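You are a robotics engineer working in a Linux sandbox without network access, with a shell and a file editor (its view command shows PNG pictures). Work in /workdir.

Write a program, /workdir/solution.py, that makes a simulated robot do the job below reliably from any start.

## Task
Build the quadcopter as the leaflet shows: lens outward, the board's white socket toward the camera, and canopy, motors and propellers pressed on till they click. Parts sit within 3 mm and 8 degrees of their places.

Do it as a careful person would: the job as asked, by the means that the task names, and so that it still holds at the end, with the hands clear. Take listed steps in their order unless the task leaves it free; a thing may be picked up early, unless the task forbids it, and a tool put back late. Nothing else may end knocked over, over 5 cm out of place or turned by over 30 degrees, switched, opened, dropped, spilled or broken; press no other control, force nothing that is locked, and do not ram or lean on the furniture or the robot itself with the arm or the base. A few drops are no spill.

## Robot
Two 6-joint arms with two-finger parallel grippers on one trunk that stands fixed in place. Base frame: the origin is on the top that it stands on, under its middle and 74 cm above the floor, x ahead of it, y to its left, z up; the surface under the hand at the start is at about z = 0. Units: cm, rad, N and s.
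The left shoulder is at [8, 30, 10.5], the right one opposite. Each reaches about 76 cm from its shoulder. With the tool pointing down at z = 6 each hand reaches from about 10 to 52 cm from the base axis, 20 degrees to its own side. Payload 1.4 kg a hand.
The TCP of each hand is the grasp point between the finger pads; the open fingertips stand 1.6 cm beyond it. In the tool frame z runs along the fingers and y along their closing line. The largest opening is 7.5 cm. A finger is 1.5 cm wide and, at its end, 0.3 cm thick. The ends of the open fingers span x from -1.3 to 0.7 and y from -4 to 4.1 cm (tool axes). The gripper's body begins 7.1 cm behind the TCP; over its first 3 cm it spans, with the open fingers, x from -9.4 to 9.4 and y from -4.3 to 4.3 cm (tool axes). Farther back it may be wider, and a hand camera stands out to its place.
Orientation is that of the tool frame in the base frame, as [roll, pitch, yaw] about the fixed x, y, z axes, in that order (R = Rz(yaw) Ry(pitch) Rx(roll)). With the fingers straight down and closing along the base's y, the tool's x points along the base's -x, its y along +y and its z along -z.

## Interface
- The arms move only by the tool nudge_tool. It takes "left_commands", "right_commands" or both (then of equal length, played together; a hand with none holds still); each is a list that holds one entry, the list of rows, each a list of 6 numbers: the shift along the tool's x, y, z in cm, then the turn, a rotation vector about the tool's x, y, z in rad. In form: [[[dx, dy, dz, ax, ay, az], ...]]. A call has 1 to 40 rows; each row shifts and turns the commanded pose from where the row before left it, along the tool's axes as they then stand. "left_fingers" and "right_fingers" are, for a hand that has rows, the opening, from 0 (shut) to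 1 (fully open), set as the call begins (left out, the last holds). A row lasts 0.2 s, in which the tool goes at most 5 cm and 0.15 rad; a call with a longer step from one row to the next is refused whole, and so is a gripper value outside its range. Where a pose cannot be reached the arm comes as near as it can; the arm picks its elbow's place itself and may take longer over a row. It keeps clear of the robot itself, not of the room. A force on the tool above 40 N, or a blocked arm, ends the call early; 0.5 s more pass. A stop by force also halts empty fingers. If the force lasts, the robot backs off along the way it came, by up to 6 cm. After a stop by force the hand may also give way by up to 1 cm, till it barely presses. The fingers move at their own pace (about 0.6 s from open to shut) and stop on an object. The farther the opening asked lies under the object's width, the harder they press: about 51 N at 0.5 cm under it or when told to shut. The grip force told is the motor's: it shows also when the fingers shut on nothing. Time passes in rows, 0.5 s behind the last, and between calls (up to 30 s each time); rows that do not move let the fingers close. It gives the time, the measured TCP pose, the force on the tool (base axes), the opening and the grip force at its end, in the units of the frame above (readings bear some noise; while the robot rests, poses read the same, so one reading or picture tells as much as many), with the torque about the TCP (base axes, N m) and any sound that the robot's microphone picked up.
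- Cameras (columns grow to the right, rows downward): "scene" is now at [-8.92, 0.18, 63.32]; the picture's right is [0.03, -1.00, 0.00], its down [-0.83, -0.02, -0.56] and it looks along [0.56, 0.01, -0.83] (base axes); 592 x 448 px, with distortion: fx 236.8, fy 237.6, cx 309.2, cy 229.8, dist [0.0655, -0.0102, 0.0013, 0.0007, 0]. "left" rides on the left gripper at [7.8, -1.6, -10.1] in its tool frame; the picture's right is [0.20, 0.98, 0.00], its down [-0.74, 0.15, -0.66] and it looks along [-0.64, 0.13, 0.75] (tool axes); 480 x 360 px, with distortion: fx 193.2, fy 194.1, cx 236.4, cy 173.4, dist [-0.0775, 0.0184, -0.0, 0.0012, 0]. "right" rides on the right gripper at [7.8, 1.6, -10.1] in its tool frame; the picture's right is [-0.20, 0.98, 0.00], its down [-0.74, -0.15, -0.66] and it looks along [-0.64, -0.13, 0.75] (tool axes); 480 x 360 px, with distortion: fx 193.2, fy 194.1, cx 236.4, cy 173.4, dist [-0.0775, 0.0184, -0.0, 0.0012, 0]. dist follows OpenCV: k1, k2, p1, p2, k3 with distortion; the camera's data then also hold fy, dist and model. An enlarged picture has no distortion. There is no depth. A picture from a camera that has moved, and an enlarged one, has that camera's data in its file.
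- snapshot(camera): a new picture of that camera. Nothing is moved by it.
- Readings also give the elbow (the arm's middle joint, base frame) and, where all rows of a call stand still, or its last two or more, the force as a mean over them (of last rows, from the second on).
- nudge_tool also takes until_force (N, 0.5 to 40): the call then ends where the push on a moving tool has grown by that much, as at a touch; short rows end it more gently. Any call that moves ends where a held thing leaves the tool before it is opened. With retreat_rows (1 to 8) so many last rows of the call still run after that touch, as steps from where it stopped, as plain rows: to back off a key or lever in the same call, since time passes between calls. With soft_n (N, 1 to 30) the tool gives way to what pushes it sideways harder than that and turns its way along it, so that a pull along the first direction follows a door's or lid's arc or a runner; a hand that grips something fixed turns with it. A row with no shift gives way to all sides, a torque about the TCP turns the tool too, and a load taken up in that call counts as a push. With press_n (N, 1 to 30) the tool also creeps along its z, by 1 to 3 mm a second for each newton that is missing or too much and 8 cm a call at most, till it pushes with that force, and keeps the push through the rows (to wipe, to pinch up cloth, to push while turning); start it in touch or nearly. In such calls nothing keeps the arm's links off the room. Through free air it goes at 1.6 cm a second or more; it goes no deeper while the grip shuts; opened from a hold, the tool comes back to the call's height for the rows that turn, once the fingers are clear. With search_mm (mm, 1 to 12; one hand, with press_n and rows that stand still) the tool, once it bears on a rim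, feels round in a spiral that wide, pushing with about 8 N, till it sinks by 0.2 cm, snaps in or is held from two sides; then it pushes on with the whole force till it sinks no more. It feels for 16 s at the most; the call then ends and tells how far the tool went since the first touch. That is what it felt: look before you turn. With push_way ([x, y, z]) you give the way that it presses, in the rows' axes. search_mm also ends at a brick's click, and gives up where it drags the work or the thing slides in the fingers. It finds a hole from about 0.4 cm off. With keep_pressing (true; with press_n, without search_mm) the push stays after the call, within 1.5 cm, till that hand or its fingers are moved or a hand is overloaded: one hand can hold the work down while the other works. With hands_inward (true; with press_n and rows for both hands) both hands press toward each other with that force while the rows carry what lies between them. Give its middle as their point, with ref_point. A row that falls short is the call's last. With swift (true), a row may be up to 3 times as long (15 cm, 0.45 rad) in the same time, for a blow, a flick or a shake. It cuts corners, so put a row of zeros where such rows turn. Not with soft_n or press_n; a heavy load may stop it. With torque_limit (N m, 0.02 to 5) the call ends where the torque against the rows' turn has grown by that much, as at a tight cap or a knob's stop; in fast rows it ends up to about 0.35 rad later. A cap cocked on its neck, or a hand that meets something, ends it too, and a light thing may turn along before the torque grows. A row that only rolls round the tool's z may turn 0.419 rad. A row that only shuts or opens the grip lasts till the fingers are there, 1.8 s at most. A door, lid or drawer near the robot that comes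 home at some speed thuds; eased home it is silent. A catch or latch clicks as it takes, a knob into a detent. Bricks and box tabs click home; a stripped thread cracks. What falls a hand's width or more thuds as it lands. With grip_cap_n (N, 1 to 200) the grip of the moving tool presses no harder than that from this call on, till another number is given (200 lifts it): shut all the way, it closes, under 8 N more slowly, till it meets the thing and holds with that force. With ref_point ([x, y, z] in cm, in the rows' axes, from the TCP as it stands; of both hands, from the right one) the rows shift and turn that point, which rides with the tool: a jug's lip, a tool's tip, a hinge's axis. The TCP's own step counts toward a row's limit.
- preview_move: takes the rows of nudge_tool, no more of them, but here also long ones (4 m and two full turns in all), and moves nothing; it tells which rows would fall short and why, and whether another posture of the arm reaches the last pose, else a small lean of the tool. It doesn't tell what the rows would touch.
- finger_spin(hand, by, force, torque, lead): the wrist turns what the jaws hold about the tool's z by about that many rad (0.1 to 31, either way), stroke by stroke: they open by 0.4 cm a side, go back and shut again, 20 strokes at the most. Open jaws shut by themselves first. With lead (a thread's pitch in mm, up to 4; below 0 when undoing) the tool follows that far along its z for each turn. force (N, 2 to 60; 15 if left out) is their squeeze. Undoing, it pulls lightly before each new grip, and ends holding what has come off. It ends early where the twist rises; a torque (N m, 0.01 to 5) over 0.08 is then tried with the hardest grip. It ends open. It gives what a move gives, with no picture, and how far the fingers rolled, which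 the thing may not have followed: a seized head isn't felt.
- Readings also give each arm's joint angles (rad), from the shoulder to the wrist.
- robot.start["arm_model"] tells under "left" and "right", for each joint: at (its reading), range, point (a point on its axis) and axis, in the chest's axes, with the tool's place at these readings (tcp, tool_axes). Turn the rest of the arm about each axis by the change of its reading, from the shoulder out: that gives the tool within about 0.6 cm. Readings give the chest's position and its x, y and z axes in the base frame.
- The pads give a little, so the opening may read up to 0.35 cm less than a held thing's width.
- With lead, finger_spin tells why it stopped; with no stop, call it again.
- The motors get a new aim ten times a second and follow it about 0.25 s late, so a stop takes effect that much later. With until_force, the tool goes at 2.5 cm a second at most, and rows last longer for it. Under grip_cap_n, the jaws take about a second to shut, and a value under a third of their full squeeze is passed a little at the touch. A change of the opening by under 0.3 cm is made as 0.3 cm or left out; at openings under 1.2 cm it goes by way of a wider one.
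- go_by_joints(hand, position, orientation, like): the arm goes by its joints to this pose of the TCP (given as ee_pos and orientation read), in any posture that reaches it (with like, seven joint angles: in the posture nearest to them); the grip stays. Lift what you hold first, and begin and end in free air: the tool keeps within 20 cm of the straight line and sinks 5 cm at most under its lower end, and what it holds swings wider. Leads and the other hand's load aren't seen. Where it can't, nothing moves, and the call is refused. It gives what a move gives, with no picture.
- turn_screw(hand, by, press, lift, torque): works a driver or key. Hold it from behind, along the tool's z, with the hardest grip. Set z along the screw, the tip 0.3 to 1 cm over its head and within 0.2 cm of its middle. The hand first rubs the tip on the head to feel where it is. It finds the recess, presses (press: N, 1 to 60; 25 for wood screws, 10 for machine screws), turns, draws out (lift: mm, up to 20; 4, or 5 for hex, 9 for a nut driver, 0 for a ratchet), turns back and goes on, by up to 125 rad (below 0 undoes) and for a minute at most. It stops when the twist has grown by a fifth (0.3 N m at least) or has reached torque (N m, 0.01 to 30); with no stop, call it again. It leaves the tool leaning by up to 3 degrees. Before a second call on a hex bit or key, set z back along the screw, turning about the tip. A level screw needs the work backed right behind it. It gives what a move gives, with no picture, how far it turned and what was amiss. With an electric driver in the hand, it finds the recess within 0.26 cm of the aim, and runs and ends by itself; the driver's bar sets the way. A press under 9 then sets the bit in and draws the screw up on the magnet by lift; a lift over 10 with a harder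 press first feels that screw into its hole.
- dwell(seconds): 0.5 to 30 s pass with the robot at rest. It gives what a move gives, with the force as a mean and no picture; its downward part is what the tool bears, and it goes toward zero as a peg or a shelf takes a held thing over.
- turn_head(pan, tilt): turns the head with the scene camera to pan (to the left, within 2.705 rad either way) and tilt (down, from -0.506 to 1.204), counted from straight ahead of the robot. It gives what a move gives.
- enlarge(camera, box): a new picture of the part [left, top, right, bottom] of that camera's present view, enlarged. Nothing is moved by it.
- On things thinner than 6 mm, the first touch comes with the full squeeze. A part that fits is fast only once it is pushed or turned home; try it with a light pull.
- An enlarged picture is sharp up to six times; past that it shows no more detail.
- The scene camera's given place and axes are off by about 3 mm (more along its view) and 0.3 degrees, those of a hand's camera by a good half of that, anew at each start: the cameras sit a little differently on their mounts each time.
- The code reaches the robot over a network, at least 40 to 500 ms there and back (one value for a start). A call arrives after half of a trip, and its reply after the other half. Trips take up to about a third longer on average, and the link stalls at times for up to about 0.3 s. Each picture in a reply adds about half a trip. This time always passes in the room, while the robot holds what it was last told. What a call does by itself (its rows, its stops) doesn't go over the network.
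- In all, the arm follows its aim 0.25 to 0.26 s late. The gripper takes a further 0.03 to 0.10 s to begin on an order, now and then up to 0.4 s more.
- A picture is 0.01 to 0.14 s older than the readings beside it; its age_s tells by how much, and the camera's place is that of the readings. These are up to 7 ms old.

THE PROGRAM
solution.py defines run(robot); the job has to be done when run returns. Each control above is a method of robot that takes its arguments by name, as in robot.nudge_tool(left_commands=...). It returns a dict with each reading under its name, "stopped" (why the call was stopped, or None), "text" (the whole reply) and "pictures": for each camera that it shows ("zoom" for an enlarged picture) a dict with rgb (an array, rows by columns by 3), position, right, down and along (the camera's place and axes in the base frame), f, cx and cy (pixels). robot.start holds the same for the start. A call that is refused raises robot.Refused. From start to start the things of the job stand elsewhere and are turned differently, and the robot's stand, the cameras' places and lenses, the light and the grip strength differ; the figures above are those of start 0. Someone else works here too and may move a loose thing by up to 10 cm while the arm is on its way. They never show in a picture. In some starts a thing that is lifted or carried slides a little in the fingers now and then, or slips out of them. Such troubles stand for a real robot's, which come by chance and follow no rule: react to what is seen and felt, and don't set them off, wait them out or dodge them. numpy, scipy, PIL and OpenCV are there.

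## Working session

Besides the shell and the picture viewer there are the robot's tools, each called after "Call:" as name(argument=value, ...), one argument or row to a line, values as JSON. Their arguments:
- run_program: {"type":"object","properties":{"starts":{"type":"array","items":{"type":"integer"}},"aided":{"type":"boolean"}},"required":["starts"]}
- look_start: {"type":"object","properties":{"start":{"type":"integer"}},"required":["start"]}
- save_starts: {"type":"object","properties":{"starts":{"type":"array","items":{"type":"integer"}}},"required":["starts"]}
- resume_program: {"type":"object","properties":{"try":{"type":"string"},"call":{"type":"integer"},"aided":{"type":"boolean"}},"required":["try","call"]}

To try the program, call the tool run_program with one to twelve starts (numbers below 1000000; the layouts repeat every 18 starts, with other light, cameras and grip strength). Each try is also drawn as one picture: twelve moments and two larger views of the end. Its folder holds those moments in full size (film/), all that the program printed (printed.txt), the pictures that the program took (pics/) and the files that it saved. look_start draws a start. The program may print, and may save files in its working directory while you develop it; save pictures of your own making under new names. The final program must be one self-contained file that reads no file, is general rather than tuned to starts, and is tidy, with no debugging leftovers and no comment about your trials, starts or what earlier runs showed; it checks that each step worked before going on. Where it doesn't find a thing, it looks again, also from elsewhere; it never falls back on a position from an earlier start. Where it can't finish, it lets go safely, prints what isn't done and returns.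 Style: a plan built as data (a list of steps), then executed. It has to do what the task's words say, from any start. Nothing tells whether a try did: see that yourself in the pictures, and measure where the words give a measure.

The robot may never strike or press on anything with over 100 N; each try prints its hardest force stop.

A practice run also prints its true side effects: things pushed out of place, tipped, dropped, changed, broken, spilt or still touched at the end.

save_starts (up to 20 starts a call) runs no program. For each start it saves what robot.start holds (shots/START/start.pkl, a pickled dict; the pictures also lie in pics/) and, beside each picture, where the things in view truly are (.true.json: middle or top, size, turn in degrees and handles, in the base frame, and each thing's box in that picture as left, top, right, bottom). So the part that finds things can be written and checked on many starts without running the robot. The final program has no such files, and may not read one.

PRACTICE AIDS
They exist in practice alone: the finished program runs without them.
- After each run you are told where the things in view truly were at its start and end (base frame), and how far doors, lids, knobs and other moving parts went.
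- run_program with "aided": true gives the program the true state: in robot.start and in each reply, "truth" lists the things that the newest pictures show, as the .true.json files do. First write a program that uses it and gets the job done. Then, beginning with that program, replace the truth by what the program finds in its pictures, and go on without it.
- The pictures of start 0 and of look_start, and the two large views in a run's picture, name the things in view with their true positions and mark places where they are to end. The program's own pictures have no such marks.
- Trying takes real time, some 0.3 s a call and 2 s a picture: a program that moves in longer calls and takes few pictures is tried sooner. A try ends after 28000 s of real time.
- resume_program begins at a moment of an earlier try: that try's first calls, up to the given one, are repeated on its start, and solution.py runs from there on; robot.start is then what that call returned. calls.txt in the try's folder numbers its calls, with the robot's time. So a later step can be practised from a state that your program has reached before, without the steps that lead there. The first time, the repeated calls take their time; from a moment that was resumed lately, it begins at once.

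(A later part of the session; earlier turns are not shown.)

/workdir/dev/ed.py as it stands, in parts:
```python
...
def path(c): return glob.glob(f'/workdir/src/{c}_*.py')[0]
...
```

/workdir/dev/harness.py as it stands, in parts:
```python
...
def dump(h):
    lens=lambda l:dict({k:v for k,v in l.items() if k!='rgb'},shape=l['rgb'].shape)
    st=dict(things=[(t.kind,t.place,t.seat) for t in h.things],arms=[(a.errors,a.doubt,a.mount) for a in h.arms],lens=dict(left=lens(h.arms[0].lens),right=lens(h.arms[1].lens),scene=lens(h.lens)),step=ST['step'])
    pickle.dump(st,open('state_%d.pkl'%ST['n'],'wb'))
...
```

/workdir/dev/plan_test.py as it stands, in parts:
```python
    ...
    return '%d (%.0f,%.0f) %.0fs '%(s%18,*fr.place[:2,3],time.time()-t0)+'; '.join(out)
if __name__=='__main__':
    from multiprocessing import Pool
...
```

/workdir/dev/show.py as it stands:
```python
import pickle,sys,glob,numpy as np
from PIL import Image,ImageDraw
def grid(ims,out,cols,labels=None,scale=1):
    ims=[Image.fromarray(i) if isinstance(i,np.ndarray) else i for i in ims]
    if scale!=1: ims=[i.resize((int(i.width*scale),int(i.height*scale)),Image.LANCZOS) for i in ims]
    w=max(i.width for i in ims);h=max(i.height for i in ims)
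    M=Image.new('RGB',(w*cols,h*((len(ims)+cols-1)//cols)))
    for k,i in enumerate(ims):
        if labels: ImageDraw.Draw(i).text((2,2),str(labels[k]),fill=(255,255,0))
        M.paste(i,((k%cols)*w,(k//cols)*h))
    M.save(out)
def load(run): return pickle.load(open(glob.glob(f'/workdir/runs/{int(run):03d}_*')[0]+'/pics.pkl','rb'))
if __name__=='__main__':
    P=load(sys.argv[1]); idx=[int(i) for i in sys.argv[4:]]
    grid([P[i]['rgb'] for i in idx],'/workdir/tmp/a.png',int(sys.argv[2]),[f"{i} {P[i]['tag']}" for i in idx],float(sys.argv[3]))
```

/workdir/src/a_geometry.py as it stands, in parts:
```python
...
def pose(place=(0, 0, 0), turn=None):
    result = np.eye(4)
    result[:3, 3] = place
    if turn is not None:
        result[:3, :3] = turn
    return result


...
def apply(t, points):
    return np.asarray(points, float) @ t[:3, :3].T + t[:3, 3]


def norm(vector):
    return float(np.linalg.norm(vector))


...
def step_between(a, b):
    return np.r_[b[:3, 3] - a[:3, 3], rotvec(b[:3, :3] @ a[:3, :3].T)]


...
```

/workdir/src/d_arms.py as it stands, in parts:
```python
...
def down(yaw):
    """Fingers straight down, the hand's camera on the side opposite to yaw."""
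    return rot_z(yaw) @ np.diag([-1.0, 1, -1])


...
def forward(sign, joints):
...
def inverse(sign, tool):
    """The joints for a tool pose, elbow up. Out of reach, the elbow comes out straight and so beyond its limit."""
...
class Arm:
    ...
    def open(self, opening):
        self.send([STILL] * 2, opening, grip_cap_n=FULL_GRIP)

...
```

```bash
cd /workdir; sed -n 625,660p runs/039_start100/log.txt | grep -v "^guess" | cut -c1-150; echo ...; sed -n 700,740p runs/039_start100/log.txt | grep -v "^guess" | cut -c1-150; cat dev/devtools.py | head -80
```

```text
Trouble the motor is not where it was 
396 t424 R2 {'grip_cap_n': 200, 'right_fingers': 0.56} -> [45.29 -26.34 4.81] F-1 1 -0 w4.17 g0  
397 t426 R3  -> [45.44 -26.17 8.64] F-1 -1 -1 w4.17 g0  
399 t428 R8  -> [25.93 -29.99 33.26] F0 0 -1 w4.17 g0  
  #165 survey res(40.0,8.7,0.6) fra(14.9,-3.0,2.0) pla(34.5,-34.4,0.7) mot(46.3,-23.3,0.9L) ora(20.0,-18.1,0.6) ora(54.3,-35.5,0.6) blu(14.0,-46.5,0.6
MOVE right True 36.00 36.81 10.50 1.80
414 t437 R2 {'grip_cap_n': 200, 'right_fingers': 0.45} -> [25.80 -30.08 33.27] F1 -0 -0 w3.37 g0  
416 t440 R9  -> [44.98 -26.74 4.82] F0 -0 0 w3.37 g0  
  #166 recognise motor m0.00 n0 [0.00 0.00 0.00] [0.00 0.00 0.00]
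  #167 recognise motor m0.27 n0 [6.14 -2.42 1.10] [126.13 -128.32 0.04]
Trouble the motor is not where it was 
419 t441 R2 {'grip_cap_n': 200, 'right_fingers': 0.56} -> [44.97 -26.68 4.74] F-1 0 0 w4.17 g0  
420 t443 R3  -> [45.28 -26.61 8.55] F0 -0 -1 w4.17 g0  
422 t445 R8  -> [25.73 -30.01 33.20] F0 -1 0 w4.17 g0  
...
  #173 recognise motor m0.18 n0 [11.14 0.06 0.45] [-121.84 132.47 0.06]
Trouble the motor is not where it was 
465 t476 R2 {'grip_cap_n': 200, 'right_fingers': 0.56} -> [46.15 -26.23 4.72] F0 -1 0 w4.17 g0  
466 t477 R3  -> [46.13 -26.26 8.71] F-0 0 -1 w4.17 g0  
468 t480 R8  -> [25.89 -30.00 33.19] F0 -0 -2 w4.17 g0  
  #174 survey res(40.0,8.7,0.6) fra(14.9,-3.0,2.0) pla(34.5,-34.4,0.7) mot(46.3,-23.3,0.9L) ora(20.0,-18.1,0.6) ora(54.2,-35.5,0.6) blu(14.0,-46.4,0.6
MOVE right True 24.00 43.08 15.84 1.80
483 t489 R2 {'grip_cap_n': 200, 'right_fingers': 0.45} -> [25.88 -30.00 33.22] F0 0 -2 w3.37 g0  
485 t491 R9  -> [45.31 -26.88 5.44] F0 0 0 w3.37 g0  
  #175 recognise motor m0.00 n0 [0.00 0.00 0.00] [0.00 0.00 0.00]
  #176 recognise motor m0.72 n0 [0.37 2.68 -0.26] [-145.99 -105.15 0.87]
room 0.82 1.52
488 t494 R4  -> [46.13 -23.83 2.05] F1 -1 -0 w3.37 g0  
  #177 touch motor m0.78 n490 [-0.14 -0.13 0.06] [0.05 0.05 0.16]
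miss [-0.08 -0.37 -0.81] [-0.06 -0.06 -0.61]
490 t494 R1  -> [46.01 -24.09 1.13] F0 0 0 w3.37 g0  
  #178 touch motor m0.76 n526 [0.06 -0.20 -0.01] [0.04 -0.03 -0.34]
miss [0.07 -0.28 0.09] [-0.21 -0.08 -0.25]
492 t496 R1  -> [46.04 -24.38 1.10] F1 0 -0 w3.37 g0  
  #179 touch motor m0.77 n530 [0.02 0.02 0.02] [-0.05 0.06 0.12]
miss [0.05 0.03 0.15] [0.21 0.00 0.15]
494 t497 R1  -> [46.24 -24.51 1.33] F-1 -0 -1 w3.37 g0  
  #180 touch motor m0.77 n500 [0.01 -0.01 0.01] [0.05 0.01 0.04]
import glob, pickle, json, sys
def loadsrc(ns, upto='z'):
    for f in sorted(glob.glob('/workdir/src/*.py')):
        if f.split('/')[-1][0]<=upto: exec(compile(open(f).read(),f,'exec'),ns)
loadsrc(globals())
from show import grid, load
np.set_printoptions(precision=3,suppress=True,linewidth=170)
def draw(pic,items,k=1,gain=1.3,cols=((255,255,0),(255,0,255),(0,255,0),(255,255,255))):
    im=np.clip(pic.rgb*gain,0,255).astype('u1')
    if k!=1: im=cv2.resize(im,None,fx=k,fy=k,interpolation=cv2.INTER_CUBIC)
    for i,(sh,T) in enumerate(items):
        l=outline(pic,sh,T,[x for j,x in enumerate(items) if j!=i],count=900)
        for (x,y),w in zip((l.pixels+0.5)*k-0.5,l.weights):
            im[int(round(y)),int(round(x))]=cols[i%4] if w>0.5 else (255,80,80)
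    return im
def filepic(path):
    j=json.load(open(path.replace('.png','.json'))); j['rgb']=cv2.imread(path)[:,:,::-1].copy(); return j
def fitparams(build,params,free,groups,iters=4,reach=(6,4,3,3),verbose=True,sig=0.3,doubt=(1,1,1,.1,.1,.1)):
    """groups: list of [pictures, pose, others]; joint fit of poses and params"""
    P=dict(params)
    for it in range(iters):
        keys=set(G[4] if len(G)>4 else None for G in groups); B_=lambda Q:{k:(build(Q) if k is None else build(Q,k)) for k in keys}
        SH=B_(P); n=len(free); H=np.eye(n)/sig**2; g=-np.array([P[k]-params[k] for k in free])/sig**2
        SH2=[]
        for k in free:
            Q=dict(P);Q[k]+=0.004;SH2.append(B_(Q))
        for G in groups:
            key=G[4] if len(G)>4 else None; sh=SH[key]; sh2=[x[key] for x in SH2]
            pics,T=G[0],G[1]; oth=G[2] if len(G)>2 else ()
            f=fit_edges(pics,sh,T,np.array(G[3] if len(G)>3 else doubt),oth,reaches=(reach[it],),count=900);G[1]=T=f.pose
            Js=[];ws=[];rs=[]
            for p in pics:
                l=outline(p,sh,T,oth,900)
                if not len(l.points): continue
                off,st=edge_candidates(p,l,reach[it])
                v=st*np.exp(-0.5*(off/(reach[it]/2.2))**2);su=v.sum(1)
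                loc=apply(inv(T),l.points)
                # which edge each point lies on
                A=sh.ends[:,0];B=sh.ends[:,1]-A
                t=np.clip(np.einsum('nek,ek->ne',loc[:,None]-A,B)/(B*B).sum(1),0,1)
                e=np.linalg.norm(A+t[...,None]*B-loc[:,None],axis=2).argmin(1); t=t[np.arange(len(e)),e]
                Jp=np.zeros((len(e),n))
                for i,s2 in enumerate(sh2):
                    d=np.zeros((len(e),3))
                    for o in np.unique(sh.owner[e]):
                        m=sh.owner[e]==o; c=s2.solids[o].corners
                        for end,wt in((0,1-t[m]),(1,t[m])):
                            X=sh.ends[e[m],end]; d[m]+=wt[:,None]*(c[np.linalg.norm(X[:,None]-c,axis=2).argmin(1)]-X)
                    Jp[:,i]=((p.project(apply(T,loc+d))-l.pixels)*l.normals).sum(1)/0.004
                Js.append(np.c_[slopes(p,l,T[:3,3]),Jp]);ws.append(l.weights*su/(su+.15));rs.append((v*off).sum(1)/(su+1e-9))
            J=np.vstack(Js);w=np.concatenate(ws);r=np.concatenate(rs)
            A=J.T@(J*w[:,None]);b=J.T@(w*r);A[:6,:6]+=np.diag(1/np.square(G[3] if len(G)>3 else doubt))
            K=A[6:,:6]@np.linalg.inv(A[:6,:6]);H+=A[6:,6:]-K@A[:6,6:];g+=b[6:]-K@b[:6]
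            if verbose and it==iters-1: print('match %.2f rms %.2f'%(f.match,np.sqrt((w*r*r).sum()/w.sum())),end='; ')
        d=np.linalg.solve(H,g)
        for k,x in zip(free,d):P[k]+=x
    sd=np.sqrt(np.diag(np.linalg.inv(H)))
    if verbose: print('\n'+', '.join('%s=%.3f(%.3f)'%(k,P[k],s) for k,s in zip(free,sd)))
    return P

def toolpose(p,h):
    st=p['state']; return pose(st[h+'_ee_pos'],Rotation.from_euler('xyz',st[h+'_orientation']).as_matrix())

NAMES={'quadcopter frame':'frame','flight battery':'battery','flight board':'board','flight camera':'camera','quadcopter motor':'motor','orange propeller':'orange','blue propeller':'blue','white canopy':'canopy','board rest':'rest','propeller board':'plank','quadcopter leaflet':'leaflet'}
def truth_pose(t):
    k=NAMES.get(t['name']); c=np.array(t['centre'],float); yaw=np.radians(t['yaw'])
    if k is None: return None,None
    if k=='motor' and t['tilt']>45:
        R=rot_z(yaw)@rot_y(PI/2); return k,pose(c-R@[0,0,1.5],R)
    if k=='leaflet': yaw+=PI/2
    z=t['foot_top_z'][0] if t['tilt']<2 else c[2]-t['size'][2]/2
    if k=='camera': c=c+rot_z(yaw)@[0,0.45,0]
    return k,pose([c[0],c[1],z],rot_z(yaw))
def truth_list(s):
    t=[]
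    for h in('scene','left','right'):
        for x in json.load(open(f'/workdir/shots/{s}/pics/000_{h}.true.json'))['things']:
            if not any(y['centre']==x['centre'] and y['name']==x['name'] for y in t): t.append(x)
    return t
def loadfit(run,n):
```

```bash
cd /workdir; sed -n 80,120p dev/devtools.py; cat dev/harness.py; ls runs/039_start100 | head -30; ls runs/039_start100/fits | head -5
```

```text
def loadfit(run,n):
    d=pickle.load(open(glob.glob(f'/workdir/runs/{int(run):03d}_*' if str(run).isdigit() else f'/workdir/runs/{run}')[0]+'/fits/%04d.pkl'%n,'rb'))
    P=d['pose']; p=Picture(dict(rgb=cv2.imdecode(d['jpg'],1),f=d['f'],cx=d['centre'][0]+.5,cy=d['centre'][1]+.5,position=P[:3,3],right=P[:3,0],down=P[:3,1],along=P[:3,2]))
    if d['tool'] is not None: p.hidden=[(finger_shape(round(d['width'],2)),d['tool'])]
    d['others']=[(SHAPES[k],T) for k,T in d['others'] if k]; return p,d
import sys, os, time, traceback; sys.path.insert(0,'/workdir/dev')
import devtools as D
from devtools import *
cv2.setNumThreads(1)
LOG=open('log.txt','w'); os.makedirs('fits',exist_ok=True); ST=dict(n=0,clock=0,fits=0,t0=time.time(),step=-1)
def fmt(x):
    if isinstance(x,np.ndarray): return '['+' '.join('%.2f'%v for v in x.ravel())+']'
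    if isinstance(x,(float,np.floating)): return '%.2f'%x
    return str(x)
def log(*a):
    if a[0]=='guess': a=a[:5]+(a[5][:3,3],'yaw%.0f tilt%.0f'%(np.degrees(yaw_of(a[5])),np.degrees(tilt_of(a[5]))))
    if a[0]=='=====': ST['step']+=1; dump(a[2]); a=a[:2]+('step',ST['step'],'call',ST['n'],'wall %.0f'%(time.time()-ST['t0']))
    if a[0]=='survey':
        _,pic,things=a; k=ST['fits']=ST['fits']+1; it=[t.body for t in things if t.kind in SEEN and pic.inside(pic.project(t.middle))]
        try: cv2.imwrite('fits/%04d.jpg'%k,draw(pic,it,gain=1.1)[:,:,::-1],[1,90]); save(k,pic,dict(things=[(t.kind,t.place,t.seat) for t in things]))
        except Exception as e: print('draw',e,file=LOG)
        a=('  #%d survey'%k,' '.join('%s(%.1f,%.1f,%.1f%s)'%(t.kind[:3],*t.middle,'' if is_upright(t.place) else 'L') for t in things if t.kind in SEEN and t.seat is None))
    if len(a)==7 and isinstance(a[2],Fit):
        tag,kind,fit,before,pic,shape,others=a; d=step_between(before,fit.pose); k=ST['fits']=ST['fits']+1
        try:
            im=np.clip(pic.rgb*1.15,0,255).astype('u1'); l=outline(pic,shape,fit.pose,others,700)
            for (x,y),w in zip(l.pixels,l.weights): im[int(round(y)),int(round(x))]=(255,255,0) if w>.5 else (255,80,255)
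            cv2.imwrite('fits/%04d.jpg'%k,im[:,:,::-1],[1,92])
            save(k,pic,dict(kind=kind,before=before,fit=fit.pose,others=[(next((n for n,s in SHAPES.items() if s is o[0]),None),o[1]) for o in others]))
        except Exception as e: print('draw',e,file=LOG)
        a=('  #%d'%k,tag,kind,'m%.2f n%d'%(fit.match,fit.seen),d[:3],np.degrees(d[3:]))
    print(*map(fmt,a),file=LOG,flush=True)
def save(k,pic,d):
    pickle.dump(dict(d,jpg=cv2.imencode('.jpg',np.clip(pic.rgb,0,255).astype('u1'),[1,97])[1],f=pic.f,centre=pic.centre,call=ST['n'],pose=pic.pose,width=ST.get('width'),tool=pic.hidden[0][1] if pic.hidden else None),open('fits/%04d.pkl'%k,'wb'))
D.log=log
class Proxy:
    def __init__(s,r): s.r=r; s.start=r.start; s.Refused=r.Refused; s.seen=set(r.start)|{h+" joints allow a turn about the tool's z of" for h in SIDES}
    def __getattr__(s,name):
        def f(**k):
            r=getattr(s.r,name)(**k); ST['n']+=1; ST['clock']=r.get('clock',ST['clock'])
            if name=='preview_move':
                if 'fall short' in r['text']: print('preview',r['text'][:170],file=LOG,flush=True)
            elif name not in('enlarge','snapshot'):
                h='left' if 'left_commands' in k else 'right'; ST['width']=r[h+'_width']
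                extra={x:r[x] for x in r if x not in s.seen and x not in('truth','text') and 'mean force' not in x}
                opts={x:(round(v,2) if isinstance(v,float) else v) for x,v in k.items() if 'commands' not in x and x!='push_way'}
                print('%d t%.0f %s%d %s -> %s F%s w%.2f g%.0f %s %s'%(ST['n'],ST['clock'],h[0].upper(),len(k.get(h+'_commands',[[]])[0]),opts or '',fmt(np.array(r[h+'_ee_pos'])),' '.join('%.0f'%v for v in r[h+'_wrist_force']),r[h+'_width'],r[h+'_finger_force'],r.get('stopped') or '',extra or ''),file=LOG,flush=True)
            elif r.get('heard'): print('HEARD in picture',r['heard'],file=LOG,flush=True)
            return r
        return f
def dump(h):
    lens=lambda l:dict({k:v for k,v in l.items() if k!='rgb'},shape=l['rgb'].shape)
    st=dict(things=[(t.kind,t.place,t.seat) for t in h.things],arms=[(a.errors,a.doubt,a.mount) for a in h.arms],lens=dict(left=lens(h.arms[0].lens),right=lens(h.arms[1].lens),scene=lens(h.lens)),step=ST['step'])
    pickle.dump(st,open('state_%d.pkl'%ST['n'],'wb'))
STOCK=Counter(step.arguments[0] for step in PLAN if step.action is Job.build)
def restore(robot,path):
    st=pickle.load(open(path,'rb')); robot.start=dict(robot.start,pictures={k:dict(l,rgb=np.zeros(l['shape'],'u1')) for k,l in st['lens'].items()})
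    ST['n']=int(path.split('_')[-1][:-4]); ST['step']=st['step']-1
    h=Job(robot,STOCK); h.things=[]
    first=sorted(glob.glob('/workdir/runs/*_start%s'%path.split('/')[-2].split('start')[-1]))
    first=[d for d in first if os.path.exists(d+'/state_0.pkl')][0]
    for a in h.arms: a.gains=white_balance(dict(a.lens,rgb=cv2.imread(first+'/pics/000_%s.png'%a.side)[:,:,::-1]),MOUNTS[a.side])
    for k,p,s in st['things']:
        if k in('fence','robot'): continue
        t=Thing(k,p); t.seat=s; h.things.append(t)
    h.things.append(Thing('fence',pose(),fence(h.things)))
    h.frame=[t for t in h.things if t.kind=='frame'][0]
    for a,(e,d,m) in zip(h.arms,st['arms']): a.errors,a.doubt,a.mount=e,d,m
    return h,st['step']
def go(robot,state=None,last=99):
    robot=Proxy(robot)
    try:
        if state or last<99:
            h,first=restore(robot,state) if state else (Job(robot,STOCK),0)
            for step in PLAN[first:last+1]:
                log('=====',step.name,h)
                if not h.see_through(step): print('FAILED',step.name); h.give_up(); break
        else: run(robot)
    except Exception:
        log(traceback.format_exc()); print(traceback.format_exc()[-600:])
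    print('calls',ST['n'],'clock',ST['clock'],'wall %.0f cpu %.0f'%(time.time()-ST['t0'],time.process_time()))
calls.txt
film
film.png
fits
log.txt
pics
printed.txt
solution.py
state_0.pkl
state_113.pkl
state_146.pkl
state_16.pkl
state_190.pkl
state_252.pkl
state_29.pkl
state_306.pkl
state_386.pkl
state_42.pkl
state_543.pkl
state_582.pkl
state_614.pkl
state_708.pkl
state_742.pkl
state_82.pkl
0001.jpg
0001.pkl
0002.jpg
0002.pkl
0003.jpg
```

```bash
cd /workdir; for d in runs/037_* runs/039_*; do echo -n "$d  "; grep "^errors" $d/log.txt | sed -n '3p;6p' | sed 's/errors//' | tr '\n' ' '; echo; done
```

```text
runs/037_start73   [0.77 -0.03 0.58 0.57 2.74 2.50] [-0.19 0.05 -0.00]  [0.52 0.13 1.16 -1.05 -1.49 0.39] [-0.25 -0.16 -0.01] 
runs/037_start79   [-0.62 0.55 1.16 0.07 0.52 1.28] [-0.02 0.09 -0.01]  [2.60 0.50 0.28 -4.71 1.07 0.03] [-0.57 0.02 -0.02] 
runs/037_start84   [1.93 -0.21 0.32 -3.03 1.75 3.52] [-0.39 0.11 -0.01]  [-1.07 0.42 0.57 1.73 1.50 -2.68] [0.27 0.04 0.01] 
runs/037_start85   [1.41 -0.92 1.13 -3.79 2.06 -3.69] [-0.27 -0.00 -0.03]  [0.80 0.12 0.14 -3.81 -1.86 -1.96] [-0.26 -0.21 -0.02] 
runs/037_start86   [-0.61 2.15 -1.42 3.85 2.49 1.10] [0.67 -0.56 0.03]  [-1.20 -0.24 1.11 -1.43 -0.68 2.82] [-0.25 -0.23 -0.01] 
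runs/037_start87   [0.45 -1.42 2.37 -3.93 0.47 1.57] [-0.69 0.11 -0.03]  [1.17 0.15 0.21 -2.67 0.57 2.34] [-0.53 -0.31 -0.02] 
runs/037_start88   [2.33 -0.50 0.67 -3.69 2.59 1.78] [-0.56 0.01 -0.02]  [1.39 0.67 0.19 -1.63 2.59 -0.91] [-0.04 0.08 -0.01] 
runs/037_start89   [-0.27 -0.97 1.89 -1.22 -0.23 3.48] [-0.39 -0.14 -0.02]  [2.23 0.10 0.53 -3.15 2.31 1.54] [-0.61 -0.29 -0.02] 
runs/039_start100   [0.45 0.44 1.14 0.96 3.20 -0.43] [0.09 0.05 0.00]  [3.47 -0.86 1.03 -5.60 0.02 5.75] [-1.19 -0.08 -0.02] 
runs/039_start101   [1.28 -0.22 0.65 -2.97 0.26 2.16] [-0.57 0.01 -0.02]  [-1.46 1.62 0.97 2.64 2.37 -3.97] [0.30 0.32 0.01] 
runs/039_start90   [-0.72 0.11 0.96 0.03 -1.78 0.39] [0.00 -0.01 -0.01]  [0.79 0.58 -0.29 -1.60 -0.29 0.59] [-0.40 -0.49 -0.02] 
runs/039_start91   [0.50 0.91 -0.26 0.36 2.80 2.42] [0.05 -0.11 0.00]  [-0.22 -0.11 1.46 -1.26 -1.21 -0.36] [-0.13 -0.33 -0.01] 
runs/039_start92   [-0.37 0.28 1.01 -0.77 -1.24 1.18] [-0.16 0.15 -0.01]  [-0.94 0.69 0.69 0.79 -0.09 -1.24] [0.11 0.05 -0.00] 
runs/039_start93   [1.05 -0.06 0.54 -1.19 1.00 1.55] [-0.15 -0.13 -0.01]  [-1.04 1.54 -0.14 2.11 0.24 -2.53] [0.14 -0.25 0.01] 
runs/039_start94   [-0.90 0.89 0.89 1.88 0.89 -1.06] [0.46 -0.33 0.02]  [2.75 -0.16 0.19 -3.99 0.11 -2.57] [-0.44 -0.06 -0.02] 
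runs/039_start95   [-1.21 1.06 0.09 1.24 -1.75 -0.85] [0.24 -0.04 0.01]  [-0.04 0.48 0.82 -0.72 -0.79 -4.38] [0.12 -0.10 -0.00] 
runs/039_start96   [0.96 -0.08 0.85 -1.25 2.43 1.40] [-0.31 -0.01 -0.01]  [0.88 0.48 0.64 -1.38 -0.43 -4.62] [-0.13 0.04 -0.01] 
runs/039_start97   [-1.29 0.28 1.37 0.07 0.51 0.73] [0.14 0.11 -0.00]  [2.24 0.97 -0.33 -4.56 1.20 -0.46] [-0.45 0.06 -0.02] 
runs/039_start98   [-0.00 0.07 0.32 -1.29 0.77 0.86] [-0.23 0.16 -0.02]  [-1.00 0.56 -0.13 -0.46 -2.34 -1.33] [-0.10 0.09 -0.00] 
runs/039_start99   [-1.80 0.68 1.27 3.23 -0.74 -3.14] [0.50 0.17 0.01]  [0.60 0.67 0.63 -0.98 1.12 -2.50] [-0.11 0.12 -0.01] 
```

```bash
cd /workdir; cat > dev/errfit.py <<'X'
import sys,re,os; sys.path.insert(0,'/workdir/dev')
from devtools import *
from scipy.optimize import least_squares
def tool_at(sign,q,e): return pose(e[6:])@forward(sign,q+e[:6])
def joints_for(sign,T,e): return inverse(sign,pose(-e[6:])@T)-e[:6]
def gather(d):
    lines=open(d+'/log.txt').read().splitlines()
    states=sorted(int(f.split('_')[-1][:-4]) for f in glob.glob(d+'/state_*.pkl'))
    if len(states)<5: return None
    st=pickle.load(open(d+'/state_%d.pkl'%states[3],'rb'))
    final=[a[0] for a in st['arms']]; things=st['things']; frame=[p for k,p,s in things if k=='frame'][0]
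    obs=[[],[]]; side=0; cur=[np.zeros(9),np.zeros(9)]; calib=True; q=None; nf=[0,0]
    for l in lines:
        m=re.match(r'\d+ t\d+ ([LR])',l)
        if m: side='LR'.index(m.group(1))
        if l.startswith('===== look for hidden'): calib=False; cur=final
        if l.startswith('===== calibrate'): pass
        m=re.match(r'errors \[(.*)\] \[(.*)\]',l)
        if m: cur=list(cur); cur[side]=np.r_[np.radians([float(x) for x in m.group(1).split()]),[float(x) for x in m.group(2).split()]]
        m=re.match(r'  #(\d+) (find|recognise) (\w+) m([\d.]+)',l)
        if m and float(m.group(4))>0.55:
            f=pickle.load(open(d+'/fits/%04d.pkl'%int(m.group(1)),'rb')); sign=1-2*side
            if f['tool'] is None: continue
            q=joints_for(sign,f['tool'],cur[side]); inhand=inv(f['tool'])@f['fit']; kind=m.group(3)
            if kind=='frame':
                if calib: obs[side].append(('calib',q,inhand,frame))
                elif nf[side]<3: obs[side].append(('frame',q,inhand,frame)); nf[side]+=1
            else:
                c=SHAPES[kind].middle
                for k,p,s in things:
                    if k==kind and norm(apply(p,c)-apply(f['before'],c))<0.25 and not any(o[0]==kind and o[3] is p for o in obs[side]):
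                        obs[side].append((kind,q,inhand,p))
    return obs,final
def resid(sign,e,o):
    kind,q,inhand,true=o; T=tool_at(sign,q,e)@inhand
    if kind in('calib','frame'):
        return step_between(T,true)/np.array([0.12,0.12,0.08,0.005,0.005,0.008])/(1 if kind=='calib' else 3)
    c=SHAPES[kind].middle
    return (apply(true,c)-apply(T,c))/0.25
if __name__=='__main__':
    data={}
    for d in sorted(glob.glob('/workdir/runs/037_*')+glob.glob('/workdir/runs/039_*')):
        g=gather(d)
        if g: data[d.split('/')[-1]]=g
    pickle.dump(data,open('/workdir/tmp/errdata.pkl','wb'))
    for name,(obs,final) in data.items():
        for side in (0,1):
            sign=1-2*side
            def r(e): return np.concatenate([resid(sign,e,o) for o in obs[side]]+[e/np.array([.06]*6+[3,3,3])])
            s=least_squares(r,np.zeros(9),loss='soft_l1',f_scale=2); e=s.x
            q0=inverse(sign,pose((39.8,29.8*sign,13.2),down(0)))
            home=step_between(forward(sign,q0),tool_at(sign,q0,e))
            parts=[o for o in obs[side] if o[0] not in('calib','frame')]
            rms=lambda e:np.sqrt(np.mean([np.sum((resid(sign,e,o)*.25)**2) for o in parts])) if parts else 0
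            print(name[4:],'LR'[side],len(parts),'old %.2f new %.2f'%(rms(final[side]),rms(e)),np.degrees(e[:6]).round(1),e[6:].round(1),'home',home[:3].round(1))
X
python3 dev/errfit.py
```

```text
start73 L 9 old 0.33 new 0.24 [ 0.7 -0.4  0.3  1.2  2.8  2.5] [-0.2 -0.1 -0.2] home [-0.8  0.1 -0.1]
start73 R 3 old 0.52 new 0.31 [-0.2  0.8 -0.  -0.6 -1.5 -0.3] [-0.8 -0.2 -0.1] home [-0.5  0.1 -0.5]
start79 L 6 old 0.83 new 0.43 [0.5 0.5 1.  0.3 0.4 2.4] [ 0.6  0.2 -0.1] home [ 0.2 -0.1 -0.7]
start79 R 5 old 1.18 new 0.32 [ 0.4  0.3 -0.1 -4.3  1.  -2.1] [-1.8  0.4 -0.3] home [ 0.1  0.2 -0.6]
start84 L 2 old 0.90 new 0.21 [ 0.4  0.1  0.2 -3.1  1.7  2. ] [-1.4 -0.3  0.1] home [-0.2 -0.2 -0.2]
start84 R 1 old 1.01 new 0.04 [-0.1 -0.4  2.1  1.1  1.5 -1.7] [1.  0.1 0.3] home [-0.3 -0.5 -0.2]
start85 L 9 old 0.48 new 0.36 [ 0.8 -0.5 -0.5 -2.4  2.  -4.3] [-0.7 -0.2 -0.5] home [ 0.6  0.2 -0.2]
start85 R 3 old 0.72 new 0.24 [-0.6  0.6 -1.1 -3.2 -1.9 -3.3] [-1.3  0.2 -0.2] home [ 0.5  0.1 -0.3]
start86 L 3 old 0.81 new 0.27 [0.7 0.7 1.  2.8 2.4 2.4] [ 1.8 -0.3  0.1] home [ 0.2 -0.2 -0.4]
start86 R 9 old 0.53 new 0.32 [-0.3 -0.1  0.3 -0.7 -0.7  3.7] [ 0.1 -0.8 -0.3] home [ 0.3 -0.5 -0.4]
start87 L 9 old 0.58 new 0.25 [ 0.1  0.1  0.6 -3.7  0.4  1.3] [-1.4  0.2  0.2] home [-0.1  0.2 -0.3]
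start87 R 3 old 0.64 new 0.29 [ 0.1  0.4  0.3 -3.3  0.5  1.3] [-1.3  0.   0.2] home [-0.   0.  -0.4]
start88 L 6 old 0.87 new 0.22 [ 0.6 -0.1 -1.2 -2.1  2.5  0.2] [-1.4 -0.2 -0.7] home [-0.1  0.1 -0.3]
start88 R 6 old 0.49 new 0.34 [ 1.1  0.   0.4 -1.2  2.5 -1.2] [-0.1  0.4 -0.3] home [ 0.3  0.2 -0.5]
start89 L 9 old 0.57 new 0.50 [-0.3 -0.3  0.5 -0.3 -0.3  3.4] [-0.6  0.  -0.3] home [-0.6 -0.2 -0.3]
start89 R 2 old 0.71 new 0.42 [ 1.   0.7 -1.2 -2.2  2.3  0.4] [-1.5 -0.  -0.3] home [-0.1 -0.  -0.4]
start100 L 3 old 0.67 new 0.47 [1.1 0.6 0.7 1.2 3.1 0.2] [ 0.5  0.3 -0.1] home [-0.2  0.5 -0.5]
start100 R 9 old 2.26 new 0.40 [ 0.4  0.   0.  -6.1 -0.1  2.9] [-2.8 -0.2  0. ] home [-0.3  0.3 -0.3]
start101 L 6 old 0.76 new 0.29 [-0.1 -0.5 -0.5 -1.4  0.2  0.8] [-1.2 -0.4 -0.7] home [-0.5 -0.3 -0.3]
start101 R 6 old 1.49 new 0.53 [ 1.1  0.7  1.9  3.1  2.2 -1.4] [ 2.   0.5 -0.1] home [ 0.1  0.3 -0.8]
start90 L 10 old 0.54 new 0.34 [ 0.1 -0.3  0.4  1.1 -1.9  1.2] [ 0.5  0.3 -0.5] home [-0.1 -0.4 -0.3]
start90 R 2 old 0.68 new 0.24 [-0.3  0.4 -0.7 -1.1 -0.3 -0.4] [-1.1  0.  -0.3] home [-0.3 -0.1 -0.4]
start91 L 10 old 0.46 new 0.17 [ 0.7 -0.2  0.1  1.1  2.8  2.6] [ 0.5 -0.4 -0.3] home [-0.1 -0.2 -0.2]
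start91 R 2 old 0.56 new 0.30 [ 0.   0.9 -0.1 -0.7 -1.2 -0.2] [-0.1 -0.8  0. ] home [ 0.3 -0.4 -0.5]
start92 L 5 old 0.47 new 0.26 [-0.   1.2 -0.  -0.7 -1.3  1.5] [-0.1  0.6  0.1] home [ 0.2  0.1 -0.6]
start92 R 6 old 0.54 new 0.26 [ 0.   0.3  0.7  1.2 -0.3 -0.3] [ 0.7  0.  -0.1] home [-0.   0.1 -0.5]
start93 L 11 old 0.47 new 0.19 [ 0.  -0.3 -0.3  0.   1.   0.6] [-0.3 -0.5 -0.5] home [-0.2 -0.3 -0.2]
start93 R 1 old 0.93 new 0.29 [ 0.1  1.6 -0.6  2.6  0.2 -1.5] [ 1.  -0.5 -0.1] home [ 0.2 -0.6 -0.6]
start94 L 3 old 1.33 new 0.46 [1.1 0.9 2.4 0.2 0.8 0.9] [1.9 0.1 0.8] home [ 0.9 -0.4 -0.6]
start94 R 9 old 1.66 new 0.19 [-0.1  0.5 -0.8 -4.  -0.  -5.4] [-1.7  0.1 -0.2] home [ 0.3 -0.3 -0.4]
start95 L 8 old 0.58 new 0.36 [-0.6  0.2  0.8  1.3 -1.9 -0.3] [ 0.8 -0.  -0.2] home [-0.  -0.2 -0.4]
start95 R 4 old 0.43 new 0.36 [ 0.1  0.7  0.3 -0.5 -0.9 -4.3] [ 0.2 -0.2 -0. ] home [ 0.3 -0.3 -0.6]
start96 L 8 old 0.37 new 0.26 [ 0.6  0.5 -0.3 -0.6  2.4  1.1] [-0.6  0.  -0.1] home [-0.2  0.3 -0.3]
start96 R 4 old 0.51 new 0.36 [ 0.2  0.5  0.4 -1.2 -0.5 -5.3] [-0.4  0.2 -0.1] home [-0.   0.1 -0.6]
start97 L 7 old 1.18 new 0.48 [0.5 0.5 0.4 0.6 0.4 2.5] [ 1.1  0.6 -0.2] home [ 0.7  0.2 -0.6]
start97 R 5 old 0.94 new 0.35 [ 0.4  0.6 -0.3 -4.5  1.  -2.2] [-1.3  0.4 -0.1] home [ 0.7  0.2 -0.7]
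start98 L 8 old 0.29 new 0.21 [ 0.2  0.2 -0.  -1.   0.7  1.2] [-0.1  0.3 -0. ] home [ 0.3  0.3 -0.2]
start98 R 4 old 0.44 new 0.32 [-0.6  0.   0.9 -0.9 -2.4 -0.9] [ 0.2 -0.1  0.1] home [ 0.3  0.2 -0.3]
start99 L 4 old 1.27 new 0.30 [ 0.5  0.3  2.6  2.1 -0.9 -1. ] [1.8 0.4 0.4] home [-0.1  0.  -0.4]
start99 R 8 old 0.41 new 0.34 [ 0.2  0.3  0.8 -0.8  1.2 -2.9] [-0.3  0.4 -0.1] home [-0.2 -0.1 -0.6]
```

```bash
cd /workdir; cat > dev/errfit2.py <<'X'
import sys; sys.path.insert(0,'/workdir/dev')
from errfit import *
data=pickle.load(open('/workdir/tmp/errdata.pkl','rb'))
def trial(js,ps,mean=(0,0,-0.4),show=False):
    out=[];cal=[]
    for name,(obs,final) in data.items():
        for side in (0,1):
            sign=1-2*side; q0=inverse(sign,pose((39.8,29.8*sign,13.2),down(0))); H=forward(sign,q0)[:3,3]
            c=[o for o in obs[side] if o[0]=='calib'][-3:]
            def r(e): return np.concatenate([resid(sign,e,o) for o in c]+[e[:6]/js,(tool_at(sign,q0,e)[:3,3]-H-mean)/ps])
            e=least_squares(r,np.zeros(9)).x if js is not None else final[side]
            out+=[resid(sign,e,o)*.25 for o in obs[side] if o[0] not in('calib','frame')]
            cal+=[resid(sign,e,o)*3*np.array([0.12,0.12,0.08,0.005*57.3,0.005*57.3,0.008*57.3]) for o in obs[side] if o[0]=='frame']
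    out=np.array(out); n=np.linalg.norm(out,axis=1)
    print(js if js is None else np.degrees(js).round(1),ps,mean,'rms',np.sqrt((out**2).mean(0)).round(2),'mean z %.2f p95 %.2f max %.2f'%(out[:,2].mean(),np.percentile(n,95),n.max()),'frame',np.sqrt((np.array(cal)**2).mean(0)).round(2))
trial(None,None)
for js in ([2.3]*6,[.5,.6,1,2.5,2,2.5],[.6,.6,.6,3,3,3],[.4,.4,.4,3,3,3],[1,1,1,3,3,3]):
    for ps,mean in (((.35,.3,.2),(0,0,-.4)),((.35,.3,.4),(0,0,0)),((.3,.3,.3),(0,0,-.4))):
        trial(np.radians(js),np.array(ps),mean)
X
python3 dev/errfit2.py
```

```text
None None (0, 0, -0.4) rms [0.49 0.65 0.31] mean z 0.18 p95 1.69 max 3.30 frame [0.15 0.16 0.09 0.25 0.3  0.28]
[2.3 2.3 2.3 2.3 2.3 2.3] [0.35 0.3  0.2 ] (0, 0, -0.4) rms [0.28 0.24 0.32] mean z 0.21 p95 0.83 max 1.41 frame [0.11 0.13 0.09 0.24 0.23 0.27]
[2.3 2.3 2.3 2.3 2.3 2.3] [0.35 0.3  0.4 ] (0, 0, 0) rms [0.27 0.24 0.31] mean z 0.19 p95 0.79 max 1.40 frame [0.11 0.13 0.09 0.24 0.23 0.27]
[2.3 2.3 2.3 2.3 2.3 2.3] [0.3 0.3 0.3] (0, 0, -0.4) rms [0.28 0.25 0.32] mean z 0.21 p95 0.84 max 1.39 frame [0.11 0.13 0.09 0.24 0.23 0.27]
[0.5 0.6 1.  2.5 2.  2.5] [0.35 0.3  0.2 ] (0, 0, -0.4) rms [0.24 0.22 0.3 ] mean z 0.20 p95 0.72 max 1.34 frame [0.11 0.13 0.09 0.24 0.23 0.26]
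[0.5 0.6 1.  2.5 2.  2.5] [0.35 0.3  0.4 ] (0, 0, 0) rms [0.24 0.21 0.3 ] mean z 0.19 p95 0.72 max 1.34 frame [0.11 0.13 0.09 0.24 0.23 0.26]
[0.5 0.6 1.  2.5 2.  2.5] [0.3 0.3 0.3] (0, 0, -0.4) rms [0.24 0.22 0.3 ] mean z 0.20 p95 0.71 max 1.31 frame [0.11 0.13 0.09 0.24 0.23 0.26]
[0.6 0.6 0.6 3.  3.  3. ] [0.35 0.3  0.2 ] (0, 0, -0.4) rms [0.24 0.21 0.3 ] mean z 0.20 p95 0.70 max 1.29 frame [0.11 0.13 0.09 0.24 0.23 0.26]
[0.6 0.6 0.6 3.  3.  3. ] [0.35 0.3  0.4 ] (0, 0, 0) rms [0.24 0.21 0.3 ] mean z 0.19 p95 0.70 max 1.28 frame [0.11 0.13 0.09 0.24 0.23 0.26]
[0.6 0.6 0.6 3.  3.  3. ] [0.3 0.3 0.3] (0, 0, -0.4) rms [0.24 0.21 0.3 ] mean z 0.20 p95 0.69 max 1.25 frame [0.11 0.13 0.09 0.24 0.23 0.26]
[0.4 0.4 0.4 3.  3.  3. ] [0.35 0.3  0.2 ] (0, 0, -0.4) rms [0.24 0.21 0.3 ] mean z 0.20 p95 0.73 max 1.30 frame [0.12 0.13 0.09 0.24 0.23 0.26]
[0.4 0.4 0.4 3.  3.  3. ] [0.35 0.3  0.4 ] (0, 0, 0) rms [0.24 0.21 0.3 ] mean z 0.19 p95 0.73 max 1.29 frame [0.12 0.13 0.09 0.24 0.23 0.26]
[0.4 0.4 0.4 3.  3.  3. ] [0.3 0.3 0.3] (0, 0, -0.4) rms [0.24 0.21 0.3 ] mean z 0.20 p95 0.70 max 1.26 frame [0.12 0.13 0.09 0.25 0.23 0.26]
[1. 1. 1. 3. 3. 3.] [0.35 0.3  0.2 ] (0, 0, -0.4) rms [0.25 0.22 0.31] mean z 0.21 p95 0.71 max 1.29 frame [0.11 0.13 0.09 0.24 0.23 0.26]
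[1. 1. 1. 3. 3. 3.] [0.35 0.3  0.4 ] (0, 0, 0) rms [0.25 0.22 0.3 ] mean z 0.19 p95 0.71 max 1.28 frame [0.11 0.13 0.09 0.24 0.23 0.26]
[1. 1. 1. 3. 3. 3.] [0.3 0.3 0.3] (0, 0, -0.4) rms [0.25 0.22 0.31] mean z 0.20 p95 0.71 max 1.26 frame [0.11 0.13 0.09 0.24 0.23 0.26]
```

```bash
cd /workdir; cat dev/ed.py; cat src/c_fitting.py | sed -n 1,217p
```

```text
import glob
def path(c): return glob.glob(f'/workdir/src/{c}_*.py')[0]
def sub(c,a,b):
    p=path(c); s=open(p).read(); assert s.count(a)==1,(p,s.count(a),a); open(p,'w').write(s.replace(a,b))
def between(c,a,b,new):
    p=path(c); s=open(p).read(); i=s.index(a); j=s.index(b,i) if b else len(s); open(p,'w').write(s[:i]+new+s[j:])
# ---------------------------------------------------------------- pictures

def chroma(rgb):
    """Log ratios of red and of blue to green, and the log brightness."""
    log = np.log(np.asarray(rgb, np.float32) + 8)
    return log[..., 0] - log[..., 1], log[..., 2] - log[..., 1], log.max(-1)


def ramp(value, low, high):
    return np.clip((value - low) / (high - low), 0, 1)


def neutral(u, v, y):
    return ramp(u - v - 0.15 * ramp(y, 4.1, 3.7), 0.36, 0.2) * ramp(u, -0.35, -0.2) * ramp(v, 0.4, 0.25)


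def shiny_orange(u, v, y):
    return ramp(y, 5.05, 5.25) * ramp(u + 0.4 * v, 0.1, 0.17) * ramp(v, -0.05, -0.15)


# How much a colour looks like each paint, from 0 to 1.
PAINTS = {
    "teal": lambda u, v, y: ramp(u, -0.25, -0.55) * ramp(v, -0.28, -0.14) * ramp(v, 0.5, 0.35),
    "green": lambda u, v, y: ramp(u, -0.2, -0.5) * ramp(v, -0.1, -0.22),
    "blue": lambda u, v, y: ramp(v + 0.15 * ramp(y, 5, 5.3), 0.27, 0.45),
    "yellow": lambda u, v, y: ramp(v, -0.75, -1.05) * ramp(u, 0.6, 0.45),
    "orange": lambda u, v, y: np.maximum(ramp(u, 0.45, 0.65) * ramp(v, -0.3, -0.5), shiny_orange(u, v, y)),
    "red": lambda u, v, y: ramp(u, 0.3, 0.6) * ramp(u + v, 0.15, 0.4),
    "white": lambda u, v, y: neutral(u, v, y) * ramp(y, 4.2, 4.6),
    "grey": neutral,
    "black": lambda u, v, y: neutral(u, v, y) * ramp(y, 4.5, 4.1),
    "pine": lambda u, v, y: ramp(y - u - v, 5.15, 5.33) * ramp(v, -0.15, -0.3) * ramp(np.abs(u + 0.4 * v), 0.15, 0.1),
}


class Picture:
    """An undistorted picture with its camera's pose; `hidden` lists (shape, pose) of what rides with the camera."""

    def __init__(self, data, gain=1.0, hidden=()):
        self.rgb = np.asarray(data["rgb"], np.float32) * np.float32(gain)
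        self.height, self.width = self.rgb.shape[:2]
        self.f, self.centre = float(data["f"]), np.array([data["cx"], data["cy"]], float) - 0.5
        left, _, right = np.linalg.svd(np.array([data["right"], data["down"], data["along"]], float).T)
        self.pose = pose(data["position"], left @ right)
        self.hidden = list(hidden)
        self.smooth = cv2.GaussianBlur(self.rgb, (0, 0), 0.9)
        self.chroma = chroma(self.smooth)
        self.maps = {}

    def paint(self, name, blur=0):
        if (name, blur) not in self.maps:
            self.maps[name, blur] = (cv2.GaussianBlur(self.paint(name), (0, 0), blur) if blur
                                     else PAINTS[name](*self.chroma).astype(np.float32))
        return self.maps[name, blur]

    def project(self, points):
        local = apply(inv(self.pose), points)
        return local[..., :2] / np.maximum(local[..., 2:], 1e-3) * self.f + self.centre

    def rays(self, pixels):
        flat = (np.asarray(pixels, float) - self.centre) / self.f
        return unit(np.concatenate([flat, np.ones_like(flat[..., :1])], -1)) @ self.pose[:3, :3].T

    def on_level(self, pixels, height):
        rays = self.rays(pixels)
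        return self.pose[:3, 3] + rays * ((height - self.pose[2, 3]) / np.minimum(rays[..., 2:], -1e-3))

    def inside(self, pixels, border=3):
        return ((pixels >= border) & (pixels <= np.array([self.width, self.height]) - 1 - border)).all(-1)

    def scale(self, point):
        """Pixels per cm at a point."""
        return self.f / max((point - self.pose[:3, 3]) @ self.pose[:3, 2], 1.0)

    def look_up(self, pixels, scene):
        """What the rays through pixels meet first: distance, index into scene, paint and normal."""
        rays, count = self.rays(pixels), len(pixels)
        depth, body = np.full(count, np.inf), np.full(count, -1)
        paint, normal = np.full(count, "", "U8"), np.zeros((count, 3))
        for i, (shape, place) in enumerate(scene):
            d, solid, n = shape.cast(apply(inv(place), self.pose[:3, 3]), rays @ place[:3, :3])
            hit = d < depth
            depth[hit], body[hit], paint[hit] = d[hit], i, shape.paints[solid[hit]]
            normal[hit] = n[hit] @ place[:3, :3].T
        return depth, body, paint, normal


def sample(image, pixels):
    pixels = np.asarray(pixels, np.float32)
    return cv2.remap(image, pixels[..., 0], pixels[..., 1], cv2.INTER_LINEAR, borderMode=cv2.BORDER_REPLICATE)


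# ---------------------------------------------------------------- fitting shapes to the edges in pictures

Outline = namedtuple("Outline", "points pixels normals inner outer weights")
Fit = namedtuple("Fit", "pose match seen spread")


def outline(picture, shape, place, others=(), count=500, border=3):
    """Points on the edges that a picture would show of a shape, with the paints on their two sides."""
    eye = apply(inv(place), picture.pose[:3, 3])
    facing = np.einsum("efk,ek->ef", shape.faces, eye - shape.ends.mean(1)) > 0
    edges = np.flatnonzero((facing[:, 0] != facing[:, 1]) | (facing.all(1) & shape.sharp))
    ends = picture.project(apply(place, shape.ends[edges]))
    near = ((ends.max(1) > -40) & (ends.min(1) < np.array([picture.width, picture.height]) + 40)).all(1)
    lengths = np.minimum(np.linalg.norm(ends[:, 1] - ends[:, 0], axis=1), 2000) * near
    total = np.cumsum(lengths)
    marks = np.arange(1.0, total[-1], max(total[-1] / (2 * count), 2.0))
    index = np.searchsorted(total, marks)
    share = ((total[index] - marks) / lengths[index])[:, None]
    chosen = edges[index]
    points = apply(place, shape.ends[chosen, 0] * share + shape.ends[chosen, 1] * (1 - share))
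    pixels = picture.project(points)
    normals = unit(ends[index, 1] - ends[index, 0])[:, ::-1] * (1, -1)
    outward = picture.project(points + 0.01 * shape.faces[chosen].sum(1) @ place[:3, :3].T) - pixels
    normals *= np.where((outward * normals).sum(1) < 0, -1, 1)[:, None]
    keep = picture.inside(pixels, border)
    points, pixels, normals, chosen = points[keep], pixels[keep], normals[keep], chosen[keep]

    scene = [(shape, place), *others, *picture.hidden]
    reach = np.linalg.norm(points - picture.pose[:3, 3], axis=1)
    offset = normals * (0.012 * picture.f / reach)[:, None]
    depth_in, body_in, inner, normal_in = picture.look_up(pixels - offset, scene)
    depth_out, body_out, outer, normal_out = picture.look_up(pixels + offset, scene)
    keep = (body_in == 0) & (np.abs(depth_in - reach) < 0.25) & ((body_out <= 0) | (depth_out > reach))
    same = inner == outer
    flush = same & ((normal_in * normal_out).sum(1) > 0.9) & (np.abs(depth_out - reach) < 0.25)
    keep &= ~flush & (np.minimum(depth_out, depth_in) > reach - 0.25) & (outer != "finger")
    weights = np.where(same, 0.3, 1.0) * np.where(shape.faint[shape.owner[chosen]], 0.3, 1.0)
    return Outline(points[keep], pixels[keep], normals[keep], inner[keep], outer[keep], weights[keep])


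def paint_step(picture, line, inside, outside, blur=0):
    """How well the paints at pixels inside and outside the outline's points differ as they should."""
    result = np.zeros(inside.shape[:2], np.float32)
    for inner, outer in set(zip(line.inner, line.outer)):
        rows = (line.inner == inner) & (line.outer == outer)
        signs = [(name, sign) for name, sign in ((inner, 1), (outer, -1)) if name in PAINTS and inner != outer]
        for name, sign in signs:
            image = picture.paint(name, blur)
            result[rows] += sign * (sample(image, inside[rows]) - sample(image, outside[rows])) / len(signs)
    return result


def edge_candidates(picture, line, reach, keep=4):
    """The likeliest edges along each normal of an outline: their offsets in pixels and their strengths."""
    steps = np.arange(-reach - 2, reach + 3)
    along = line.pixels[:, None] + steps[:, None] * line.normals[:, None]
    side = 1.2 * line.normals[:, None, ::-1] * (1, -1)
    profile = sum(sample(picture.smooth, along + k * side) for k in (-1, 0, 1)) / 3
    slope = np.linalg.norm(profile[:, 2:] - profile[:, :-2], axis=2)
    before, middle, after = slope[:, :-2], slope[:, 1:-1], slope[:, 2:]
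    spots, gap = along[:, 2:-2], 2.5 * line.normals[:, None]
    painted = np.isin(line.inner, list(PAINTS)) & (line.inner != line.outer)
    likely = np.where(painted[:, None], 0.08 + np.clip(paint_step(picture, line, spots - gap, spots + gap), 0, 1), 0.6)
    alike = sample(picture.paint("grey"), spots - gap) * sample(picture.paint("grey"), spots + gap)
    likely += 0.3 * alike * (np.isin(line.inner, ("grey", "black")) & (line.outer == ""))[:, None]  # as before the robot
    dimness = np.clip(np.sqrt(60 / (profile[:, 2:-2].mean(2) + 8)), 1, 2)
    strength = ramp(middle * dimness, 2, 14) * likely * ((middle >= before) & (middle > after) & picture.inside(spots))
    peak = steps[2:-2] + np.clip(0.5 * (before - after) / np.minimum(before - 2 * middle + after, -1e-6), -0.5, 0.5)
    best = np.argsort(-strength, axis=1)[:, :keep]
    return np.take_along_axis(peak, best, 1), np.take_along_axis(strength, best, 1)


def slopes(picture, line, centre):
    """How far each point of an outline moves along its normal as the shape shifts and turns about centre."""
    local = apply(inv(picture.pose), line.points)
    push = np.c_[line.normals, -(line.normals * local[:, :2]).sum(1) / local[:, 2]] * (picture.f / local[:, 2:])
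    push = push @ picture.pose[:3, :3].T
    return np.c_[push, np.cross(line.points - centre, push)]


def fit_edges(pictures, shape, start, doubt, others=(), reaches=(12, 5, 3), expected=None, count=500):
    """Moves a shape till its edges lie on those in the pictures. doubt: the spread (6) round the expected pose."""
    place, expected = start, start if expected is None else expected
    prior = np.diag(1 / np.square(doubt)) if np.ndim(doubt) == 1 else np.linalg.inv(doubt)
    for reach in reaches:
        lines = [(p, line) for p in pictures if len((line := outline(p, shape, place, others, count)).points)]
        if not lines:
            return Fit(place, 0.0, 0, np.linalg.inv(prior))
        found = [edge_candidates(p, line, reach) for p, line in lines]
        offsets, strengths = np.vstack([f[0] for f in found]), np.vstack([f[1] for f in found])
        jacobian = np.vstack([slopes(p, line, place[:3, 3]) for p, line in lines])
        weights = np.concatenate([line.weights for _, line in lines])
        trust = weights * min(1.0, 60 / weights.sum())
        drift, step = step_between(expected, place), np.zeros(6)
        for width in np.geomspace(reach / 1.5, max(reach / 6, 0.9), 8).repeat(2):
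            votes = strengths * np.exp(-0.5 * ((offsets - (jacobian @ step)[:, None]) / width) ** 2)
            support = votes.sum(1)
            aim = (votes * offsets).sum(1) / (support + 1e-9)
            pull = trust * support / (support + 0.15) / max(width / 1.5, 0.7) ** 2
            information = jacobian.T @ (jacobian * pull[:, None]) + prior
            step = np.linalg.solve(information, jacobian.T @ (pull * aim) - prior @ drift)
        place = stepped(place, step)
    match = float(weights @ np.minimum(2 * support, 1) / weights.sum())
    return Fit(place, match, float(weights.sum()), np.linalg.inv(information))


def slide_onto(picture, shape, start, span, others=()):
    """Shifts a shape across the view, by up to span cm, to where its paints show best. Gives the pose and a score."""
    middle = apply(start, shape.middle)
    scale = picture.scale(middle)
    line = outline(picture, shape, start, others, count=200, border=-span * scale)
    rows = np.flatnonzero(np.isin(line.inner, list(PAINTS)) & (line.inner != line.outer))
    if len(rows) < 8:
        return start, 0.0
    line = Outline(*(field[rows] for field in line))
    pitch = max(0.12 * scale, span * scale / 16, 1.5)
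    ticks = np.arange(-round(span * scale / pitch), round(span * scale / pitch) + 1) * pitch
    shifts = np.stack(np.meshgrid(ticks, ticks), -1).reshape(-1, 2)
    spots, gap = line.pixels[:, None] + shifts, 1.2 * pitch * line.normals[:, None]
    steps = paint_step(picture, line, spots - gap, spots + gap, max(round(pitch / 2), 1)) * picture.inside(spots)
    scores = line.weights @ steps / line.weights.sum()
    best = np.argmax(scores * (1 - 0.15 * (shifts ** 2).sum(1) / (span * scale) ** 2))
    eye = picture.pose[:3, 3]
    moved = eye + picture.rays(picture.project(middle) + shifts[best]) * norm(middle - eye)
    return pose(moved - middle) @ start, float(scores[best])
```

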